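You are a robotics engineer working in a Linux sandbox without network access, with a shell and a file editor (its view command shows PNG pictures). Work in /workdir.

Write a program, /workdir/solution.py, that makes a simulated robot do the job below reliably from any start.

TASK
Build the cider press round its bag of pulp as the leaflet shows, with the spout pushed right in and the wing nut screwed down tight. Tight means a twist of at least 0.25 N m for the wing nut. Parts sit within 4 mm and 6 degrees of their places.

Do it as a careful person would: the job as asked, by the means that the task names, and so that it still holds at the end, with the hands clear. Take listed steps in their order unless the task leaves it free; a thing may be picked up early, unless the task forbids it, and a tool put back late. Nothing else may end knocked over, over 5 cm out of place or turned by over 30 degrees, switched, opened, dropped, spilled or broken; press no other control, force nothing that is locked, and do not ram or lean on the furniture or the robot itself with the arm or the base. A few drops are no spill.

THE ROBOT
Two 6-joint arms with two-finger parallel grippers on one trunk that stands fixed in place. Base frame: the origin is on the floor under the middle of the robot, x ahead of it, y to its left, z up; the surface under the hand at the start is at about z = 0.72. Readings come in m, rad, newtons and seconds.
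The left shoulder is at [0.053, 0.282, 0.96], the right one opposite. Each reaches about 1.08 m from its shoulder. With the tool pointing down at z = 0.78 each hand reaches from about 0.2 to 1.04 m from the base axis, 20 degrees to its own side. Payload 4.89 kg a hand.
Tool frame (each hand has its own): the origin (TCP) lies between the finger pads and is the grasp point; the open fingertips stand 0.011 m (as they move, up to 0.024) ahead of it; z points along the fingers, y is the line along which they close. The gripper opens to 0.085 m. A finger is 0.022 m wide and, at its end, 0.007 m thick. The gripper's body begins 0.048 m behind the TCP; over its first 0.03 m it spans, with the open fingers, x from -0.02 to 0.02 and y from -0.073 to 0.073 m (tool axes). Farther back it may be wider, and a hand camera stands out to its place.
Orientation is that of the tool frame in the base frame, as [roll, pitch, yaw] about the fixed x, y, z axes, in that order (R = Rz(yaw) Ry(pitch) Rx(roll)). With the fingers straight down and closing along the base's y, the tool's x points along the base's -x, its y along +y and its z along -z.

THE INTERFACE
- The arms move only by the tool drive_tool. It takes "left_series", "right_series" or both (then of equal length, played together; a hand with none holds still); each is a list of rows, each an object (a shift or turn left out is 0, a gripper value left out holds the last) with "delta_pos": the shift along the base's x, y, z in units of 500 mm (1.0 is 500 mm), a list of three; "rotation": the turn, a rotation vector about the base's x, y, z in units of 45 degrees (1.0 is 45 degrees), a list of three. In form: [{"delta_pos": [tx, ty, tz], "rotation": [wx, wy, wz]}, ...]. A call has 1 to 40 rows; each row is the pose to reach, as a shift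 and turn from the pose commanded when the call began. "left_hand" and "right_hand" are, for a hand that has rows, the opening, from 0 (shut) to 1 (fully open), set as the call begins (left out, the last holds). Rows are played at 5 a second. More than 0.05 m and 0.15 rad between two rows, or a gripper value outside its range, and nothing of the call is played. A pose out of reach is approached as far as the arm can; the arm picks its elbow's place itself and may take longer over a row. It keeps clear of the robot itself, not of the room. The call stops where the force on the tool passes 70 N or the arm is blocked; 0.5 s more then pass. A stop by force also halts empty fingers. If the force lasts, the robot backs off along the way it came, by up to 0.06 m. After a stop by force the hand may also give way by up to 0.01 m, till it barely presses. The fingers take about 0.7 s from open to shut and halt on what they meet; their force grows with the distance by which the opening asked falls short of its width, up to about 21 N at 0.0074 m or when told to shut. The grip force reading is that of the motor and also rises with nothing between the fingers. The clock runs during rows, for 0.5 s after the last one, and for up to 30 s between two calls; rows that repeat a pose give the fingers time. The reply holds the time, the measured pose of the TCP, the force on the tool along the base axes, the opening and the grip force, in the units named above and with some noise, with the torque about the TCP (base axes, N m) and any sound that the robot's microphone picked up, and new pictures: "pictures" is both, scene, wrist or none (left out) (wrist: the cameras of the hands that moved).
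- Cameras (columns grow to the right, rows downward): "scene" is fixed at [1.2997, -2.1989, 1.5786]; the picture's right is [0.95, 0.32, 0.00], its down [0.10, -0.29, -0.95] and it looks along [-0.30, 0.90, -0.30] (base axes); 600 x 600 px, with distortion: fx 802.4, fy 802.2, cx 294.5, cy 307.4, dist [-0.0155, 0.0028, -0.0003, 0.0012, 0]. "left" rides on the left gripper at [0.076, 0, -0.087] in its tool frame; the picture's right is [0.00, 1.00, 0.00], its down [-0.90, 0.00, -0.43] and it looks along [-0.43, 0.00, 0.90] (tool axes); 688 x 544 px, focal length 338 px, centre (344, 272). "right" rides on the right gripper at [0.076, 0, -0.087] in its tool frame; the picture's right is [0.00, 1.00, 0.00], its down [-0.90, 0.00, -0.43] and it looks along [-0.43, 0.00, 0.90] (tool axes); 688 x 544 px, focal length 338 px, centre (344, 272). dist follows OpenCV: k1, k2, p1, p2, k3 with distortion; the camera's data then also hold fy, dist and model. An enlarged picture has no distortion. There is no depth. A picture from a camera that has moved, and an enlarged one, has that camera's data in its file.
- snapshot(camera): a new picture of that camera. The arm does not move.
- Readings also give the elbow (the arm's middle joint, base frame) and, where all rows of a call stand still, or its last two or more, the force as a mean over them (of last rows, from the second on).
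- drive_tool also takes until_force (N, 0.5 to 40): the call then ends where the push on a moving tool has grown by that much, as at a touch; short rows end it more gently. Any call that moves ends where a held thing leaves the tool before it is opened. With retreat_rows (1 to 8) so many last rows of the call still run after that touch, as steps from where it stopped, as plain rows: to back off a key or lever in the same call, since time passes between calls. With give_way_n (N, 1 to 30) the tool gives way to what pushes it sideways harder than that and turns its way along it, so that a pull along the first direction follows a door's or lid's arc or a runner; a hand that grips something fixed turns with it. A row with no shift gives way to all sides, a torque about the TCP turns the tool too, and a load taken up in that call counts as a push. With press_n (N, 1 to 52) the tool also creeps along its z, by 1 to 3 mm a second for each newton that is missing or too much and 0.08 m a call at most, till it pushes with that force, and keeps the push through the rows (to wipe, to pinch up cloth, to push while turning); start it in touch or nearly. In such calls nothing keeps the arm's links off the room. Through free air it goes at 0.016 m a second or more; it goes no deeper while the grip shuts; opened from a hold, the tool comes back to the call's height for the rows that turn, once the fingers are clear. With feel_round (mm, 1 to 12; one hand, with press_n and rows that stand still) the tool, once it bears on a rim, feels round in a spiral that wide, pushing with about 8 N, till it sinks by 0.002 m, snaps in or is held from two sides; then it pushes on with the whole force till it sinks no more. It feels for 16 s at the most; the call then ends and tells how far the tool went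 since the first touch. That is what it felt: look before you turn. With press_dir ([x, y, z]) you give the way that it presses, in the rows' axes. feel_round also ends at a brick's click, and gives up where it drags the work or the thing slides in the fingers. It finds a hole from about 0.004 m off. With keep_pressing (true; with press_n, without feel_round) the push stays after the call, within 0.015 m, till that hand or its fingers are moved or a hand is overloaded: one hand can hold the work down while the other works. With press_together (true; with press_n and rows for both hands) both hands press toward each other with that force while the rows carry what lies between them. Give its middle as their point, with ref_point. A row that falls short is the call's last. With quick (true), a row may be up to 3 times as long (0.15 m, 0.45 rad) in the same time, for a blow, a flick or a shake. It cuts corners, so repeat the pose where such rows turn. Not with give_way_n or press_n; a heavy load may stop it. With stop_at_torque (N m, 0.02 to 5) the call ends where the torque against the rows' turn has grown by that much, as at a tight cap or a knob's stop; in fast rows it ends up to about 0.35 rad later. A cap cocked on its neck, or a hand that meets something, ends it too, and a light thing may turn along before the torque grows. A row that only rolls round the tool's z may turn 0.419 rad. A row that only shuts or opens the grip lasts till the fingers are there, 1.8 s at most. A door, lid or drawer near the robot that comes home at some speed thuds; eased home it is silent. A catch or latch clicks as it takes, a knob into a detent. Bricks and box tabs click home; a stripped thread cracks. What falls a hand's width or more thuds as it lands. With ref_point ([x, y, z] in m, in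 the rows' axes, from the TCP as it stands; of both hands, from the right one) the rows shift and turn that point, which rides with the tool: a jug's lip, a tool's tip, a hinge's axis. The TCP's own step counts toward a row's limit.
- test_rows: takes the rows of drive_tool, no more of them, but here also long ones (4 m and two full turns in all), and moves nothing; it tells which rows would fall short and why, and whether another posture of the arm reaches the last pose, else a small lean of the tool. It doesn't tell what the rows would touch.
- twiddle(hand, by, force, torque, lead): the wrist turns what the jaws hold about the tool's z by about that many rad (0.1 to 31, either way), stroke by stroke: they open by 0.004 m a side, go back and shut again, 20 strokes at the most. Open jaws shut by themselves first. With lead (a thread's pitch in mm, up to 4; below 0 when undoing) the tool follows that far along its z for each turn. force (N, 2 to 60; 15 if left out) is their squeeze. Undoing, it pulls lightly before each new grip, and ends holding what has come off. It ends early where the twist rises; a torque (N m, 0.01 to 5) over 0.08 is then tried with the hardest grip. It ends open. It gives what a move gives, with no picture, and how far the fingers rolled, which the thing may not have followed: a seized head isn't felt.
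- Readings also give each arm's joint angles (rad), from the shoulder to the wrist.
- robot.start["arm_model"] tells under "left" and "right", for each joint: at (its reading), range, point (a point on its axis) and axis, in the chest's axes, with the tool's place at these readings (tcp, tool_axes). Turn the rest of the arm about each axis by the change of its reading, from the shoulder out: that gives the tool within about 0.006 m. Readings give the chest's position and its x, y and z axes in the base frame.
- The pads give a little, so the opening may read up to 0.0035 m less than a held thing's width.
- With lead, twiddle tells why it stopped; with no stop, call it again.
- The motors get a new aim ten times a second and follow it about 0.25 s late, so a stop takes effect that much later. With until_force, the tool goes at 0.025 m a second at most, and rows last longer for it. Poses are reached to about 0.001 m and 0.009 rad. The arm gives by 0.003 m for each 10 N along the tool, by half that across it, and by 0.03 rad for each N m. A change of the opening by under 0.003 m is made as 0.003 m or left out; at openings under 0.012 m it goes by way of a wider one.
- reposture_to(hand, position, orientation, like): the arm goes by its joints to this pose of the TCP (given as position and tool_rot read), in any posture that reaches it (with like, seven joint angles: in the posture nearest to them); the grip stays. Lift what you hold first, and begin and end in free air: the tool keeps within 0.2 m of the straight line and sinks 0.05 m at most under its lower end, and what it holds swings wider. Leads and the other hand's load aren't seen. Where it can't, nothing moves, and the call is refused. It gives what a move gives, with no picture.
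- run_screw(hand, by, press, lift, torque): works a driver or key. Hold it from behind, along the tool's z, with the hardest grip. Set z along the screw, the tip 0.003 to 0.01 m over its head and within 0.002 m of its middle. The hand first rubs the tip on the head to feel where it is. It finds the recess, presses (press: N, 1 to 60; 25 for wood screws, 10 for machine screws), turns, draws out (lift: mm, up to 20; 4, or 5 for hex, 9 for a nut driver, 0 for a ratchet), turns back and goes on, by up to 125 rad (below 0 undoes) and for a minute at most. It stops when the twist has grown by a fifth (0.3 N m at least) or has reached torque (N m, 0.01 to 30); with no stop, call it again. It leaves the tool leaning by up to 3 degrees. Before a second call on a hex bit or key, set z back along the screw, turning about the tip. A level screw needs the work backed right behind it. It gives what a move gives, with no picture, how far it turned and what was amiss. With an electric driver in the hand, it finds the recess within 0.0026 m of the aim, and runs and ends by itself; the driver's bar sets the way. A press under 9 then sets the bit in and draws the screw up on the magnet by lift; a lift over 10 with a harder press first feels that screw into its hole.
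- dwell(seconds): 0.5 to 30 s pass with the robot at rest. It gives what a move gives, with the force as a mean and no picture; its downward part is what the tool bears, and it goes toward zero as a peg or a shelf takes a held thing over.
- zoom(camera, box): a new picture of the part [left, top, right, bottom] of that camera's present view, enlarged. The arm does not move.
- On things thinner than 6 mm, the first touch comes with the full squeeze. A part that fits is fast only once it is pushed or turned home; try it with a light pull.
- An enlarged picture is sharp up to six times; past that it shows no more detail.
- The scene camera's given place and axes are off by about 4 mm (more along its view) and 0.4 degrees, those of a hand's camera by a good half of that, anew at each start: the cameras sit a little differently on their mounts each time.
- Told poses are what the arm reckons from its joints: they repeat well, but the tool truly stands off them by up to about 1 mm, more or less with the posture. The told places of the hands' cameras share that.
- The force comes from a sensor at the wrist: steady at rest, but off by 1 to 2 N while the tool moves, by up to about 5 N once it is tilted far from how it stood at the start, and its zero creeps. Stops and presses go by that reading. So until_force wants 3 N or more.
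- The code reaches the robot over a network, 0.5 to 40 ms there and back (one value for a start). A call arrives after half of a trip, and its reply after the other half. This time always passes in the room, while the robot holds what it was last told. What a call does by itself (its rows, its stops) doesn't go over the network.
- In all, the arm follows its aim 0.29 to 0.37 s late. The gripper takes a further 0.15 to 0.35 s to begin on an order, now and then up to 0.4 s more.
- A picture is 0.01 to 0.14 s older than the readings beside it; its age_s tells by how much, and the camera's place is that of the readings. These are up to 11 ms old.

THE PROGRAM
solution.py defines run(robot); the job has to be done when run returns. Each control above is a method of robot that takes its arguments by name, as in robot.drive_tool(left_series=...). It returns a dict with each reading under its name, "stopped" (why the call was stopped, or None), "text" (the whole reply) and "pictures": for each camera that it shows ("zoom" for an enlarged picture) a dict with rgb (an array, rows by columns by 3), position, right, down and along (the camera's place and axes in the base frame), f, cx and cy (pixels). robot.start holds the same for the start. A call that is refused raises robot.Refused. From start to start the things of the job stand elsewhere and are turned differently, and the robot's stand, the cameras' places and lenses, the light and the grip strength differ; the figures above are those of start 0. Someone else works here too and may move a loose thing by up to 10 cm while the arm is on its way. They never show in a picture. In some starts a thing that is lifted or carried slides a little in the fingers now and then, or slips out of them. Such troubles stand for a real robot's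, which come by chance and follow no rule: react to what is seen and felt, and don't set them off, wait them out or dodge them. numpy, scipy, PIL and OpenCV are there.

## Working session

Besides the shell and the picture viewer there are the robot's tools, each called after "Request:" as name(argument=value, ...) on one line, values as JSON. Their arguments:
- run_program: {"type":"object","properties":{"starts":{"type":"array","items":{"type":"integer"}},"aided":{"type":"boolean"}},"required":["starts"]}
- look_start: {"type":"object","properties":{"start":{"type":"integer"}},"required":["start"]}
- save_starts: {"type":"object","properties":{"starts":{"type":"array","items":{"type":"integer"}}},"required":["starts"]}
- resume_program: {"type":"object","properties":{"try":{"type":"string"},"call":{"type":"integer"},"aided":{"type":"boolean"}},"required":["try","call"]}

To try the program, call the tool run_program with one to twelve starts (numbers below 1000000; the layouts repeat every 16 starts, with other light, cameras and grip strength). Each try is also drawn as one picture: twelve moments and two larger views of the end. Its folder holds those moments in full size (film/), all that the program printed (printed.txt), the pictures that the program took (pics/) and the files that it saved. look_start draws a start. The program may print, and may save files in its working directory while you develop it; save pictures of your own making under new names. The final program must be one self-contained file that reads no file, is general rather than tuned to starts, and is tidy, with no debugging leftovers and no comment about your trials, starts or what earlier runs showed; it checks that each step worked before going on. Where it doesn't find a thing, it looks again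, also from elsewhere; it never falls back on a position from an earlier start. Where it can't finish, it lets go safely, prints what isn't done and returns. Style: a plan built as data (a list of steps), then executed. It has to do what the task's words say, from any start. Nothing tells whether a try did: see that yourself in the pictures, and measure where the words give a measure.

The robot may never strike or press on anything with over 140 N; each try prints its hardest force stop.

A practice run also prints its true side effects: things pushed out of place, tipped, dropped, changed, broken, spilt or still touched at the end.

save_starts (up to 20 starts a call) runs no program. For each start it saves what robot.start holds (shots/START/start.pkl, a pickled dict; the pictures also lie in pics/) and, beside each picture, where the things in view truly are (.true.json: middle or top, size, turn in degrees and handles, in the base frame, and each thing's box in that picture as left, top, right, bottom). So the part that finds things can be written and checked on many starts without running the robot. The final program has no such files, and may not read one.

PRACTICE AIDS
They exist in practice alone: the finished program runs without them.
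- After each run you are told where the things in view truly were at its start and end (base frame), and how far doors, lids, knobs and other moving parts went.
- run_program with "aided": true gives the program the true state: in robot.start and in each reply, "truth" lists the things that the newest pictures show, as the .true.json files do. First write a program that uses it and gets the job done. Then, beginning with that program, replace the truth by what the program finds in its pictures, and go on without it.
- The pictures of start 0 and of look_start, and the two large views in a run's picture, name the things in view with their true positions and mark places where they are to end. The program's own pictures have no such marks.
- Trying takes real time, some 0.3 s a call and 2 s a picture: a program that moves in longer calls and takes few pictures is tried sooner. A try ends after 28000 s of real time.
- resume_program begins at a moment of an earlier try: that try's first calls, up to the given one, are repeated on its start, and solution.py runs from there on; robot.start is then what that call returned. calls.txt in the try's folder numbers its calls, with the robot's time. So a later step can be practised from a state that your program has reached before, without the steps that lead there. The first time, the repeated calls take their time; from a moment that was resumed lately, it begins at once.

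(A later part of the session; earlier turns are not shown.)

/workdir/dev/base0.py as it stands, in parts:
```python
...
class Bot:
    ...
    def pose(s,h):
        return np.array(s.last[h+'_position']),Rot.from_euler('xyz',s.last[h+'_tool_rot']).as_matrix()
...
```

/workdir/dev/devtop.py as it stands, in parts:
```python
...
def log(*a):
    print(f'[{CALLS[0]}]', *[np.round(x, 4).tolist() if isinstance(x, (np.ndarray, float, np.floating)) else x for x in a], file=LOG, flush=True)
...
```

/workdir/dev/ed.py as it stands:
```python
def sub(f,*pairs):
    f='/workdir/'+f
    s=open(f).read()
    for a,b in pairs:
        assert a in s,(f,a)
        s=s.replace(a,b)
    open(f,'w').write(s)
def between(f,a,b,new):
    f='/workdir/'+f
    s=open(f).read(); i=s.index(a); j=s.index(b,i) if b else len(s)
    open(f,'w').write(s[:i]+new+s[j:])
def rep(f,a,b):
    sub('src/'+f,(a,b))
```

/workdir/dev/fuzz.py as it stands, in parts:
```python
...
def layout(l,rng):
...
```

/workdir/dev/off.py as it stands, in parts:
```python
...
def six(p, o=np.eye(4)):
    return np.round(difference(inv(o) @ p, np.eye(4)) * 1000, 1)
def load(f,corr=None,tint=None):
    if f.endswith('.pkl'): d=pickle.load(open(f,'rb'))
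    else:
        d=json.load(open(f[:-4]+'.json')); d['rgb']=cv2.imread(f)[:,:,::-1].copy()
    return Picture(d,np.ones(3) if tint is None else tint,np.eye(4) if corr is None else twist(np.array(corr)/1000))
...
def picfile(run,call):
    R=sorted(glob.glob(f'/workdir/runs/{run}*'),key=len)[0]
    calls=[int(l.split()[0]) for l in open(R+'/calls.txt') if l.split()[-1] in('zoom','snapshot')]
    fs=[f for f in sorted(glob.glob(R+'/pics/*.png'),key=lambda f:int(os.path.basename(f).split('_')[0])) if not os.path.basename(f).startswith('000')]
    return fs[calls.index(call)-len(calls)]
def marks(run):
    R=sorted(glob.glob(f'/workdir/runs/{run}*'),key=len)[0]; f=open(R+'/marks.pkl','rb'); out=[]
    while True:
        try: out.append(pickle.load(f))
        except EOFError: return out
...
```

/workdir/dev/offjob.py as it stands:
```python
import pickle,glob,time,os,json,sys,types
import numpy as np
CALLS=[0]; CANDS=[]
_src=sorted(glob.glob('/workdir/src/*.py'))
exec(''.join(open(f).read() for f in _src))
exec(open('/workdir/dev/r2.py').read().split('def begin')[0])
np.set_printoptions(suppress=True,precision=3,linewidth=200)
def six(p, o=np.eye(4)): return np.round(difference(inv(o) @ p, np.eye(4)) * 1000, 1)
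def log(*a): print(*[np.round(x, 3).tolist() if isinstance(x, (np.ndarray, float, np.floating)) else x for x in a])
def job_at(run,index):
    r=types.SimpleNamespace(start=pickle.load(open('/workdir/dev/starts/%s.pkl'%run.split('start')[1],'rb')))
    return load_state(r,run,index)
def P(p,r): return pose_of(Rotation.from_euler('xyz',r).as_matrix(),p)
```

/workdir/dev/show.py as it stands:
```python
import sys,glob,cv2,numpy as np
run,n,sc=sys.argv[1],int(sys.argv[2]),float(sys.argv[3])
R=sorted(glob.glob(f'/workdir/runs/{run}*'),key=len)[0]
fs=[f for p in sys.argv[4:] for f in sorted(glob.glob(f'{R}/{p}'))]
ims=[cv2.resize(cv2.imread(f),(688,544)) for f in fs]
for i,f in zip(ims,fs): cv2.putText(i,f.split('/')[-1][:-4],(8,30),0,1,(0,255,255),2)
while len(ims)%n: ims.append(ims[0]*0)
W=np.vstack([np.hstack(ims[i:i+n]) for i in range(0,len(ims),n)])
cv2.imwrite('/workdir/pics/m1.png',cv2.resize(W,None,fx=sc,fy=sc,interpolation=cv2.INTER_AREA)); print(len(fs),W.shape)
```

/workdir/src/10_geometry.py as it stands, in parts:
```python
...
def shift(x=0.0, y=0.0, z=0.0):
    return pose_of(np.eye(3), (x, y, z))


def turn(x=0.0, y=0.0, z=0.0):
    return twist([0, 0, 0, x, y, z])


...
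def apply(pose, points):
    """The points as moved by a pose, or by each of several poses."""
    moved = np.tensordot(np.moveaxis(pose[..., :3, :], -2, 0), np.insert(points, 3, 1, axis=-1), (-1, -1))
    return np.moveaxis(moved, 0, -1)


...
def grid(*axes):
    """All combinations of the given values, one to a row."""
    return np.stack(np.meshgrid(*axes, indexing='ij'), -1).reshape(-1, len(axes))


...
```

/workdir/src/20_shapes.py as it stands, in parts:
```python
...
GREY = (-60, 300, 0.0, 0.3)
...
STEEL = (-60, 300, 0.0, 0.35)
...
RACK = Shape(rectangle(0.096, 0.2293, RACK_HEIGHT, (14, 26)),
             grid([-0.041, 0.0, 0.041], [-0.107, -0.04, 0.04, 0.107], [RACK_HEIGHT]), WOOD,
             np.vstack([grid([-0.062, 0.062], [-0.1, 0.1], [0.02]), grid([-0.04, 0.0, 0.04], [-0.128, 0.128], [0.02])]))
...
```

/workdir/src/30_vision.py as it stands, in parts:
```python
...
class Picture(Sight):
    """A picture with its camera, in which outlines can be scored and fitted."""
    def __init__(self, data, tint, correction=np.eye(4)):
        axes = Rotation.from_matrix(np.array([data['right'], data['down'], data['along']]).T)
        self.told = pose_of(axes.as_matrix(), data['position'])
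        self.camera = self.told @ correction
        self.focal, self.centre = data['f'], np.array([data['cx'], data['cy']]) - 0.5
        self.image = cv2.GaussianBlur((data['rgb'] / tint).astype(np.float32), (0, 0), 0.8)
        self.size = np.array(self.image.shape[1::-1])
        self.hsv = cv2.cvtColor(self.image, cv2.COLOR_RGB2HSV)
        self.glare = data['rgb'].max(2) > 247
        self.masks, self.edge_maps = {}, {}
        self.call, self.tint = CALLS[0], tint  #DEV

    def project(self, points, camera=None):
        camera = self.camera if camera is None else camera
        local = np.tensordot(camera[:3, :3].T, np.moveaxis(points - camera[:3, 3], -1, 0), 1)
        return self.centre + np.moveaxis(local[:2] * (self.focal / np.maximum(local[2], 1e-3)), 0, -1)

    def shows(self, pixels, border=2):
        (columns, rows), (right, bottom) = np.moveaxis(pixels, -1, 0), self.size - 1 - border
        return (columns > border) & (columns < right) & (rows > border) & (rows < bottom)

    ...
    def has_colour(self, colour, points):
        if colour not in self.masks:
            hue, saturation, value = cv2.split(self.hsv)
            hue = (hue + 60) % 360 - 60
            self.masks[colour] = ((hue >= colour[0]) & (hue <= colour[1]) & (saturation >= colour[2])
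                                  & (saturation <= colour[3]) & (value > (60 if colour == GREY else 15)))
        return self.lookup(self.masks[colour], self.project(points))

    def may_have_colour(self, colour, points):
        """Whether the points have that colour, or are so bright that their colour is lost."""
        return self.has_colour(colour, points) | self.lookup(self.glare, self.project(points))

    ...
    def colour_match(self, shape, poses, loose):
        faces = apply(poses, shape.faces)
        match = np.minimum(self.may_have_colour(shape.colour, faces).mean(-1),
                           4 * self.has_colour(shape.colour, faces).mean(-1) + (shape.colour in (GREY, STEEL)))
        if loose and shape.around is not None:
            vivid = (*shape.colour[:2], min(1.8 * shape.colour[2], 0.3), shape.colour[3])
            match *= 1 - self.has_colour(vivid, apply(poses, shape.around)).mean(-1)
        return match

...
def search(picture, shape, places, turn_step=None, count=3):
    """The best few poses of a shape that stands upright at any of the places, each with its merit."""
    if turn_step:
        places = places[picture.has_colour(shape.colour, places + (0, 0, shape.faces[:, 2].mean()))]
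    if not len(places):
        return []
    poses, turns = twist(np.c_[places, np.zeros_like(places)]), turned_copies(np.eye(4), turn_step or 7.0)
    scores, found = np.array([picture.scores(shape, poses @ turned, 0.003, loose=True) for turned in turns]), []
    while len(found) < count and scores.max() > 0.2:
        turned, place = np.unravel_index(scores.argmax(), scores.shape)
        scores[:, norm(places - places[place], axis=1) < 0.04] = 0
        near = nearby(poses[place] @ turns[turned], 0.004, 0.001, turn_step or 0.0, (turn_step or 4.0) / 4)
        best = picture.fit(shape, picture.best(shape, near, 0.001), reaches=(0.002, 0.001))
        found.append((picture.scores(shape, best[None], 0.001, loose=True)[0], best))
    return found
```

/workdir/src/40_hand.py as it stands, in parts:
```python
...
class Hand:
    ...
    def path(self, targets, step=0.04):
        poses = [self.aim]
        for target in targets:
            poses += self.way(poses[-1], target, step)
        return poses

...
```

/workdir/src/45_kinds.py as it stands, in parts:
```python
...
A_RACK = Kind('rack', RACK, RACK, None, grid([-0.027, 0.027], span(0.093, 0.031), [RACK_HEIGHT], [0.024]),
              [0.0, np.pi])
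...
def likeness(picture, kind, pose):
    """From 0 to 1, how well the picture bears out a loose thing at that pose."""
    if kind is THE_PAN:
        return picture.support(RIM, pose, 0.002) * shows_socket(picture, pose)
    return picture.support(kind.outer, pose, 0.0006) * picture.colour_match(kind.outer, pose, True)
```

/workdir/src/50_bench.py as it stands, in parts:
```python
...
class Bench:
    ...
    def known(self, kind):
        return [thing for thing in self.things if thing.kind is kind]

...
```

View /workdir/pics/m1.png

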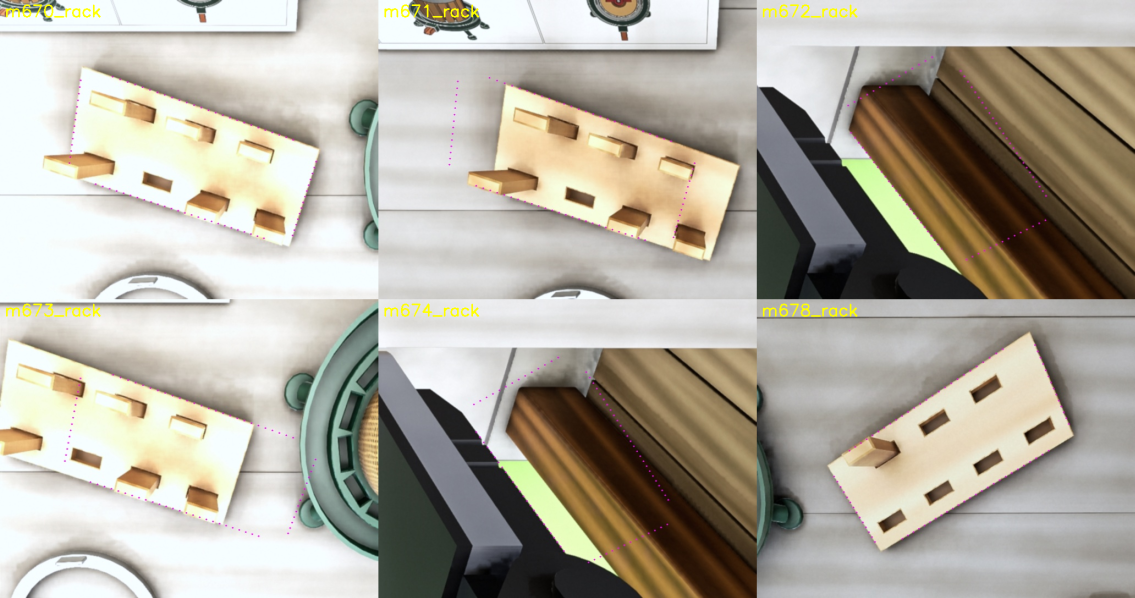

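```bash
cd /workdir && cat > dev/c3.py <<'E'
import glob,re,sys,pickle,numpy as np,collections
# spot statistics: a fit counts as true if it is near the last accepted fit of that kind in the run
rows=collections.defaultdict(list)
for R in sorted(glob.glob('/workdir/runs/0[2-9][0-9]_*')):
    if R.split('/')[-1]<'022': continue
    try: L=open(R+'/log.txt').read().split('\n')
    except: continue
    S=[]
    for l in L:
        m=re.match(r'\[(\d+)\] spot (.*?) (left|right) ([\d.]+) ([\d.]+) ([\d.]+) ([\d.]+) \[(.*)\]',l)
        if m: S.append((m[2],float(m[4]),float(m[5]),float(m[6]),np.array(eval(m[8]))[:2],R.split('/')[-1]+':'+m[1]))
    for s in S:
        rows[s[0]].append((s[1],s[2]/max(s[3],1e-3) if s[0]!='pan' else s[2],s[3],s[4],s[5]))
for k in sys.argv[1:]:
    v=sorted(rows[k],key=lambda r:r[1])
    print(k,len(v)); print(' '.join('%.2f/%.2f/%.2f'%r[:3] for r in v if 0.35<r[1]<0.86 or (r[1]>=0.86 and r[2]<0.7)))
E
python dev/c3.py rack plate block washer "wing nut" hoop spout pan
```

```text
rack 258
0.38/0.35/0.33 0.44/0.36/0.50 0.31/0.36/0.50 0.42/0.36/0.37 0.33/0.36/0.46 0.46/0.36/0.33 0.34/0.36/0.45 0.38/0.36/0.41 0.48/0.36/0.58 0.37/0.36/0.15 0.37/0.36/0.15 0.43/0.37/0.42 0.46/0.37/0.35 0.77/0.37/0.27 0.45/0.37/0.47 0.54/0.37/0.67 0.41/0.37/0.40 0.39/0.37/0.40 0.36/0.38/0.60 0.44/0.38/0.53 0.37/0.39/0.53 0.38/0.39/0.46 0.37/0.39/0.42 0.34/0.40/0.53 0.47/0.40/0.60 0.39/0.40/0.50 0.55/0.40/0.30 0.48/0.41/0.50 0.31/0.41/0.45 0.42/0.41/0.40 0.65/0.41/0.60 0.46/0.41/0.55 0.57/0.41/0.35 0.71/0.42/0.27 0.47/0.42/0.55 0.47/0.42/0.64 0.48/0.42/0.50 0.47/0.42/0.50 0.44/0.42/0.50 0.42/0.44/0.46 0.54/0.44/0.67 0.31/0.44/0.45 0.48/0.44/0.50 0.47/0.44/0.50 0.48/0.44/0.50 0.46/0.44/0.50 0.49/0.44/0.50 0.42/0.45/0.46 0.47/0.45/0.50 0.47/0.45/0.50 0.46/0.45/0.50 0.47/0.46/0.50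 0.49/0.46/0.50 0.68/0.46/0.40 0.57/0.47/0.73 0.47/0.47/0.50 0.48/0.47/0.50 0.46/0.47/0.50 0.46/0.49/0.30 0.41/0.49/0.60 0.46/0.49/0.82 0.42/0.49/0.82 0.77/0.50/0.47 0.64/0.50/0.40 0.46/0.50/0.50 0.44/0.51/0.50 0.71/0.51/0.60 0.37/0.52/0.53 0.48/0.53/0.50 0.68/0.54/0.60 0.57/0.54/0.50 0.71/0.55/0.64 0.45/0.56/0.80 0.64/0.56/0.75 0.41/0.57/0.80 0.65/0.59/0.58 0.62/0.60/0.60 0.75/0.60/0.90 0.63/0.61/0.58 0.56/0.62/0.50 0.48/0.65/0.53 0.75/0.65/0.90 0.79/0.68/1.00 0.68/0.68/0.60 0.78/0.69/0.90 0.71/0.71/0.68 0.77/0.71/0.90 0.82/0.71/0.80 0.81/0.72/0.90 0.77/0.74/0.82 0.74/0.74/1.00 0.74/0.75/0.64 0.75/0.75/1.00 0.71/0.77/0.64 0.75/0.78/0.90 0.84/0.79/1.00 0.85/0.79/0.90 0.77/0.79/0.50 0.73/0.80/0.64 0.74/0.80/0.64 0.74/0.80/0.64 0.86/0.80/0.92 0.86/0.81/1.00 0.79/0.83/0.90 0.79/0.83/0.90 0.80/0.84/1.00 0.86/0.85/0.90 0.84/0.94/0.67 0.85/0.95/0.30 0.90/0.99/0.67
plate 16

block 15

washer 20

wing nut 15
0.72/0.94/0.67 0.71/0.94/0.67 0.74/0.94/0.67 0.76/0.94/0.67 0.69/0.94/0.67
hoop 17
0.60/0.73/0.92
spout 21
0.38/0.35/0.70 0.47/0.43/0.50 0.47/0.45/0.50
pan 34
0.88/0.68/1.00 0.78/0.78/0.75 0.61/0.78/0.75 0.77/0.82/0.67 0.58/0.83/0.50 0.61/0.84/0.67 0.66/0.87/0.50 0.70/0.88/0.58 0.73/0.88/0.50 0.72/0.94/0.58 0.78/0.94/0.67 0.71/0.96/0.67 0.70/0.97/0.58 0.65/0.98/0.50 0.71/1.00/0.58 0.63/1.00/0.50
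```

```bash
cd /workdir && cat > dev/c4.py <<'E'
import sys; sys.path.insert(0,'/workdir/dev')
from fuzz import *
import re
RK={l:[t.pose[:2,3]*1000 for t in layout(l,np.random.default_rng(0)).known(A_RACK)] for l in range(16)}
rows=[]
for R in sorted(glob.glob('/workdir/runs/0[2-9][0-9]_*')):
    if R.split('/')[-1]<'022': continue
    l=int(R.split('start')[1])%16
    for x in open(R+'/log.txt'):
        m=re.match(r'\[(\d+)\] spot rack (left|right) ([\d.]+) ([\d.]+) ([\d.]+) ([\d.]+) \[(.*)\]',x)
        if m:
            p=np.array(eval(m[7]))[:2]; rows.append((float(m[3]),float(m[4])/max(float(m[5]),1e-3),float(m[5]),min(norm(p-q) for q in RK[l]),R.split('/')[-1][:3]+'_'+R.split('start')[1]+':'+m[1],p[0]))
f=lambda r:'%.2f/%.2f/%.2f d%d %s'%r[:5]
print('FALSE',*[f(r)+' x%d'%r[5] for r in sorted(rows,key=lambda r:-r[1]*r[2]**.5) if r[3]>8][:14],sep='\n')
print('TRUE',*[f(r) for r in sorted(rows,key=lambda r:r[1]*r[2]**.5) if r[3]<=8][:26],sep='\n')
E
python dev/c4.py
```

```text
FALSE
0.41/0.57/0.80 d14 027_24:899 x504
0.45/0.56/0.80 d14 027_24:949 x504
0.48/0.65/0.53 d42 027_24:671 x505
0.46/0.49/0.82 d25 027_24:794 x493
0.42/0.49/0.82 d25 027_24:846 x493
0.57/0.47/0.73 d18 022_24:183 x523
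0.37/0.52/0.53 d62 026_45:32 x548
0.41/0.49/0.60 d62 022_31:200 x577
0.44/0.51/0.50 d506 027_24:845 x996
0.54/0.44/0.67 d8 022_24:120 x509
0.46/0.50/0.50 d504 027_24:900 x994
0.47/0.42/0.64 d517 027_24:719 x1007
0.47/0.47/0.50 d510 022_24:166 x1000
0.48/0.47/0.50 d511 027_24:795 x1000
TRUE
0.77/0.37/0.27 d0 022_24:76
0.64/0.33/0.38 d4 022_24:34
0.55/0.40/0.30 d1 022_24:212
0.71/0.42/0.27 d0 022_24:199
0.57/0.41/0.35 d1 022_24:91
0.68/0.46/0.40 d0 022_24:165
0.64/0.50/0.40 d0 022_24:37
0.77/0.50/0.47 d0 022_24:79
0.48/0.53/0.50 d1 022_24:178
0.57/0.54/0.50 d1 022_24:49
0.71/0.51/0.60 d0 022_24:196
0.68/0.54/0.60 d0 022_24:162
0.71/0.55/0.64 d1 022_29:62
0.56/0.62/0.50 d1 022_24:134
0.65/0.59/0.58 d1 022_29:42
0.62/0.60/0.60 d1 022_31:141
0.63/0.61/0.58 d1 022_29:76
0.64/0.56/0.75 d1 022_31:31
0.85/0.95/0.30 d0 027_24:670
0.68/0.68/0.60 d7 027_24:717
0.77/0.79/0.50 d2 022_29:68
0.75/0.60/0.90 d0 025_23:42
0.71/0.71/0.68 d0 022_31:199
0.74/0.75/0.64 d2 022_24:85
0.75/0.65/0.90 d1 026_45:31
0.71/0.77/0.64 d1 022_24:127
```

```bash
cd /workdir && awk -F'[][]' '($2>=790 && $2<=812) || ($2>=895 && $2<=912)' runs/027_start24/log.txt | cut -c1-130;  python dev/show.py 027_start24 3 0.55 'm79[34]_rack*' 'm89[89]_rack*' 'm80*_staves*' 
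```

```text
[790] confirm stave 0.0 [-6.0, -6.0, 0.0, 0.0, 0.0, 0.0]
[793] spot rack right 0.4795 0.2062 0.5 0.4125 [1001.3, 169.2, 719.4, -0.0, -0.0, 2289.2]
[794] spot rack right 0.4638 0.4022 0.825 0.475 [493.6, -401.1, 719.4, 0.0, 0.0, 2844.4]
[795] spot rack right 0.4795 0.2375 0.5 0.4375 [1000.4, 168.4, 719.4, -0.0, -0.0, 2289.1]
[796] spot rack right 0.418 0.0817 0.4083 0.1625 [1019.4, 132.0, 719.4, 0.0, 0.0, 2325.9]
[797] spot rack right 0.3727 0.1615 0.4167 0.35 [962.4, 239.5, 719.4, -0.0, 0.0, -746.0]
[801] spot rack left 0.8406 0.9375 1.0 0.9125 [489.1, 157.2, 719.4, -0.0, -0.0, 501.6]
[804] slots [0.11, 0.07, 0.0, 0.05, 0.0, 0.0, 0.0]
[804] slots [0.0, 0.0, 0.0, 0.0, 0.0, 0.0, 0.95]
[807] slots [0.77, 0.14, 0.0, 0.0, 0.84, 0.29, 0.18]
[807] slots [0.09, 0.05, 0.29, 0.09, 0.0, 0.16, 0.09]
[895] confirm stave 0.0357 [-7.0, 0.8, -0.0, -0.0, -0.0, 20.3]
[898] spot rack right 0.4596 0.2375 0.5 0.4125 [993.8, 162.7, 719.4, 0.0, -0.0, -852.7]
[899] spot rack right 0.4136 0.46 0.8 0.55 [504.1, -404.8, 719.4, -0.0, 0.0, 2846.3]
[900] spot rack right 0.4596 0.25 0.5 0.425 [994.1, 162.9, 719.4, 0.0, -0.0, -852.7]
[901] spot rack right 0.3889 0.0853 0.525 0.1125 [1019.5, 133.1, 719.4, 0.0, 0.0, 2326.0]
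[902] spot rack right 0.3882 0.1581 0.55 0.2625 [1023.5, 163.9, 719.4, 0.0, 0.0, 2401.5]
[906] spot rack left 0.8132 0.975 1.0 0.95 [489.5, 157.0, 719.4, -0.0, -0.0, 501.6]
[909] slots [0.0, 0.0, 0.0, 0.02, 0.0, 0.0, 0.0]
[909] slots [0.0, 0.0, 0.0, 0.0, 0.0, 0.0, 0.0]
[912] slots [0.79, 0.12, 0.0, 0.0, 0.07, 0.25, 0.18]
[912] slots [0.12, 0.09, 0.16, 0.04, 0.0, 0.0, 0.09]
6 (1088, 2064, 3)
```

View /workdir/pics/m1.png

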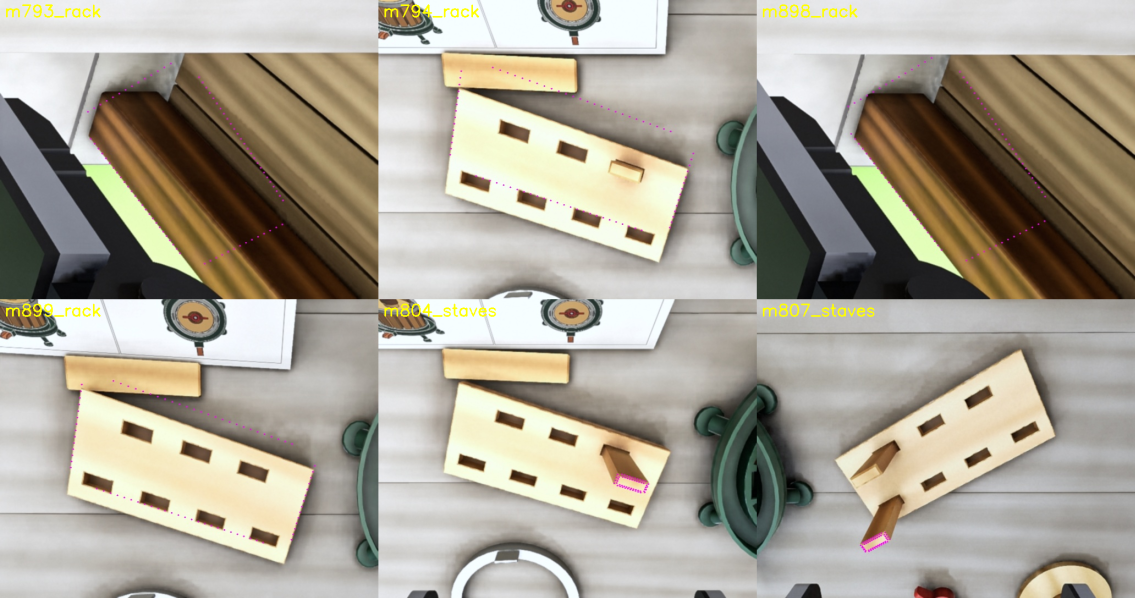

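```bash
cd /workdir && cat > dev/c5.py <<'E'
import sys; sys.path.insert(0,'/workdir/dev')
from off import *
import off; off.log=lambda *a:None
run='027_start24'; M={m['call']:m for m in marks(run)}
calls=[int(l.split()[0]) for l in open(f'/workdir/runs/{run}/calls.txt') if l.split()[-1]=='snapshot']
true=shift(0.5177,-0.4084,0.7194)@turn(z=2.8437)
for c in (670,794,899):
    for cc in (max(x for x in calls if x<c),c):
        f=picfile(run,cc); d=json.load(open(f[:-4]+'.json')); d['rgb']=cv2.imread(f)[:,:,::-1].copy()
        p=Picture(d,M[c]['tint']); p.camera=M[c]['camera']
        px=p.project(apply(true,RACK.faces)).round().astype(int); px=px[p.shows(px)]
        print(cc,np.median(d['rgb'][px[:,1],px[:,0]],0),p.hsv[px[:,1],px[:,0],0].round(),p.hsv[px[:,1],px[:,0],1].round(2),p.colour_match(RACK,true,True))
        if cc!=c:
            places=grid(np.arange(0.28,1.04,0.004),np.arange(-0.84,0.0,0.004),[0.7194]); places=places[p.shows(p.project(places),10)]
            print([(round(m,2),six(q)[:2].round()) for m,q in search(p,RACK,places,0.007/A_RACK.radius)])
E
python dev/c5.py
```

```text
669 [255.  247.5 210. ] [ 71.  49. 123.  44.  66.  39.  50.  66.  73.  44.  46.  89.] [0.1  0.15 0.03 0.34 0.13 0.28 0.18 0.13 0.12 0.21 0.19 0.05] 0.9
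[(np.float64(0.85), array([ 518., -409.])), (np.float64(0.5), array([ 530., -368.])), (np.float64(0.48), array([ 504., -451.]))]
670 [255.  255.  235.5] [123. 126. 213.  66. 107.  56.  78.  89. 136.  70.  85. 214.] [0.03 0.03 0.06 0.24 0.04 0.22 0.09 0.06 0.03 0.16 0.07 0.06] 0.3
792 [255.  255.  237.5] [200. 203. 194. 166.  87.  75.  78.  86.  77.  58. 148. 142.] [0.04 0.04 0.04 0.03 0.06 0.11 0.1  0.06 0.1  0.14 0.03 0.03] 0.3
[(np.float64(0.46), array([ 494., -402.])), (np.float64(0.36), array([485., -78.])), (np.float64(0.39), array([ 514., -105.]))]
794 [255.  254.5 217.5] [90. 88. 86. 79. 69. 49. 60. 71. 55. 42. 79. 80.] [0.06 0.06 0.06 0.09 0.14 0.22 0.18 0.15 0.19 0.27 0.08 0.08] 0.9
897 [255. 255. 237.] [201. 205. 202. 174.  91.  80.  78.  86.  79.  82. 139. 162.] [0.04 0.05 0.04 0.03 0.06 0.08 0.09 0.06 0.09 0.07 0.03 0.03] 0.0
[(np.float64(0.42), array([492., -99.])), (np.float64(0.49), array([ 502., -404.])), (np.float64(0.33), array([ 555., -120.]))]
899 [255.  243.5 200.5] [72. 71. 70. 62. 46. 42. 44. 48. 43. 44. 65. 65.] [0.11 0.11 0.11 0.14 0.19 0.24 0.24 0.19 0.23 0.21 0.13 0.13] 0.9
```

```bash
cd /workdir && cp -r src dev/bak/src_027 && python - <<'E'
import sys; sys.path.insert(0,'dev')
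from ed import *
rep('30_vision.py',"""        self.hsv = cv2.cvtColor(self.image, cv2.COLOR_RGB2HSV)
        self.glare = data['rgb'].max(2) > 247
""","""        burnt = data['rgb'] > 247
        self.hsv = cv2.cvtColor(np.where(burnt, self.image.max(2, keepdims=True), self.image), cv2.COLOR_RGB2HSV)
        self.glare = burnt.any(2)
""")
rep('30_vision.py',"""        match = np.minimum(self.may_have_colour(shape.colour, faces).mean(-1),
                           4 * self.has_colour(shape.colour, faces).mean(-1) + (shape.colour in (GREY, STEEL)))
""","""        match = np.minimum(self.may_have_colour(shape.colour, faces).mean(-1),
                           2 * self.has_colour(shape.colour, faces).mean(-1) + 0.65)
""")
rep('30_vision.py',"places = places[picture.has_colour(shape.colour, places + (0, 0, shape.faces[:, 2].mean()))]","places = places[picture.may_have_colour(shape.colour, places + (0, 0, shape.faces[:, 2].mean()))]")
E
time python dev/c5.py | grep float | cut -c1-200
cat > dev/c6.py <<'E'
# search regression: for every accepted spot, is the best candidate of the wide picture at the accepted place?
import sys; sys.path.insert(0,'/workdir/dev')
from off import *
import off,re; off.log=lambda *a:None
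K={k.name:k for k in vars(off).values() if isinstance(k,Kind)}
for run in sys.argv[1:]:
    M=marks(run); calls=[int(l.split()[0]) for l in open(glob.glob(f'/workdir/runs/{run}*')[0]+'/calls.txt') if l.split()[-1]=='snapshot']
    spots={int(m[1]):float(m[2]) for m in re.finditer(r'\[(\d+)\] spot .*? (?:left|right) [\d.]+ ([\d.]+)',open(glob.glob(f'/workdir/runs/{run}*')[0]+'/log.txt').read())}
    out=[]; t=time.time()
    for m in M:
        if spots.get(m['call'],0)<0.45 or m['call']>120: continue
        k=K[m['tag']]; f=picfile(run,max(x for x in calls if x<m['call'])); d=json.load(open(f[:-4]+'.json')); d['rgb']=cv2.imread(f)[:,:,::-1].copy()
        p=Picture(d,m['tint']); p.camera=m['camera']
        places=grid(np.arange(0.28,1.04,0.004),np.arange(-0.84,0.55,0.004),[0.7196]); places=places[p.shows(p.project(places),10)]
        r=sorted(search(p,k.outer,places,None if k.marks is not None or len(k.turns)>2 else 0.007/k.radius),key=lambda x:-x[0])
        hit=[norm((q-m['pose'])[:2,3])<0.008 for _,q in r]
        f=picfile(run,m['call']); d=json.load(open(f[:-4]+'.json')); d['rgb']=cv2.imread(f)[:,:,::-1].copy(); c=Picture(d,m['tint']); c.camera=m['camera']
        out.append('%s%s %.2f>%.2f L%.2f'%(k.name[:5],'' if hit[:1]==[True] else ' RANK%s'%hit,r[0][0],r[1][0] if len(r)>1 else 0,likeness(c,k,m['pose'])))
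    print(run,'%.0fs'%(time.time()-t),' | '.join(out))
E
export OMP_NUM_THREADS=1; (python dev/c6.py 025_start24 025_start23 025_start51 022_start31 026_start38 > /tmp/a.txt & python dev/c6.py 026_start39 026_start40 026_start42 026_start43 026_start44 022_start29 > /tmp/b.txt; wait); cat /tmp/a.txt /tmp/b.txt
```

```text
[(np.float64(0.85), array([ 518., -409.])), (np.float64(0.5), array([ 530., -368.])), (np.float64(0.48), array([ 504., -451.]))]
[(np.float64(0.9), array([ 518., -409.])), (np.float64(0.55), array([ 506., -449.])), (np.float64(0.52), array([ 531., -369.]))]
[(np.float64(0.75), array([ 518., -409.])), (np.float64(0.5), array([ 506., -449.])), (np.float64(0.47), array([ 539., -341.]))]
025_start24 11s pan 0.82>0.22 L0.99 | rack 0.83>0.49 L0.85 | rack 0.86>0.51 L0.73 | hoop 0.92>0.45 L0.97 | wing  0.74>0.70 L0.79 | block 0.87>0.61 L0.90 | washe 0.87>0.29 L0.94 | spout 0.79>0.59 L0.99 | plate 0.86>0.28 L1.00
025_start23 6s pan 0.88>0.30 L0.68 | rack 0.75>0.42 L0.74 | rack 0.75>0.75 L0.54 | hoop 0.88>0.51 L0.96 | plate 0.81>0.29 L0.97 | wing  0.70>0.62 L0.73 | block 0.86>0.50 L0.97 | spout 0.81>0.48 L0.99 | washe 0.86>0.35 L1.00
025_start51 7s pan 0.65>0.21 L0.98 | rack 0.89>0.45 L0.85 | rack 0.92>0.37 L0.93 | hoop 0.95>0.48 L0.97 | wing  0.74>0.00 L0.63 | block 0.87>0.31 L0.91 | washe 0.93>0.30 L1.00 | spout 0.87>0.53 L0.95 | plate 0.86>0.27 L1.00 | spout 0.81>0.48 L0.91
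022_start31 5s pan 0.66>0.26 L0.88 | rack 0.82>0.42 L0.64 | hoop 0.60>0.53 L0.67 | plate 0.85>0.27 L0.99 | wing  0.75>0.73 L0.78 | block 0.85>0.51 L0.97 | spout 0.83>0.65 L0.99 | washe 0.94>0.39 L1.00
026_start38 9s pan 0.76>0.00 L0.98 | rack 0.92>0.61 L0.93 | rack 0.79>0.47 L0.68 | hoop 0.93>0.47 L0.97 | wing  0.72>0.33 L0.79 | block 0.85>0.42 L1.00 | spout 0.77>0.64 L0.93 | plate 0.87>0.25 L1.00 | washe 0.96>0.38 L1.00
026_start39 6s pan 0.68>0.00 L1.00 | rack 0.79>0.43 L0.84 | rack 0.84>0.43 L0.79 | hoop 0.92>0.46 L0.96 | plate 0.83>0.29 L0.97 | wing  0.65>0.00 L0.72 | block 0.87>0.31 L0.97 | washe 0.91>0.26 L1.00 | spout 0.78>0.57 L0.99
026_start40 5s pan 0.70>0.27 L0.97 | rack 0.87>0.48 L0.88 | rack 0.92>0.50 L0.95 | hoop 0.95>0.43 L0.97 | wing  0.73>0.00 L0.83 | block 0.87>0.37 L0.97 | washe 0.88>0.27 L0.95 | spout 0.79>0.55 L0.99 | plate 0.88>0.25 L1.00
026_start42 5s pan 0.71>0.23 L0.96 | rack 0.87>0.44 L0.88 | rack 0.79>0.57 L0.74 | hoop 0.93>0.43 L0.96 | wing  0.72>0.32 L0.63 | block 0.85>0.31 L1.00 | washe 0.90>0.22 L0.96 | spout 0.86>0.54 L0.91 | plate 0.85>0.23 L1.00
026_start43 5s pan 0.59>0.23 L0.83 | rack 0.79>0.42 L0.79 | rack 0.88>0.38 L0.88 | hoop 0.93>0.47 L0.96 | block 0.87>0.37 L0.99 | washe 0.86>0.25 L0.89 | spout 0.87>0.48 L1.00 | plate 0.89>0.28 L0.99 | wing  0.74>0.00 L0.77
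026_start44 5s pan 0.64>0.27 L0.78 | rack 0.77>0.43 L0.64 | rack 0.86>0.48 L0.89 | hoop 0.93>0.50 L0.98 | wing  0.72>0.66 L0.63 | block 0.87>0.61 L1.00 | washe 0.95>0.31 L1.00 | spout 0.83>0.62 L0.99 | plate 0.85>0.23 L0.99
022_start29 7s pan 0.79>0.28 L0.94 | pan 0.73>0.31 L0.88 | rack 0.85>0.49 L0.75 | rack 0.88>0.48 L0.80 | hoop 0.93>0.47 L0.97 | plate 0.80>0.25 L1.00 | wing  0.72>0.26 L0.63 | block 0.85>0.42 L0.94 | washe 0.91>0.23 L1.00 | spout 0.72>0.68 L1.00
real	0m13.288s
user	0m23.036s
sys	0m0.756s
```

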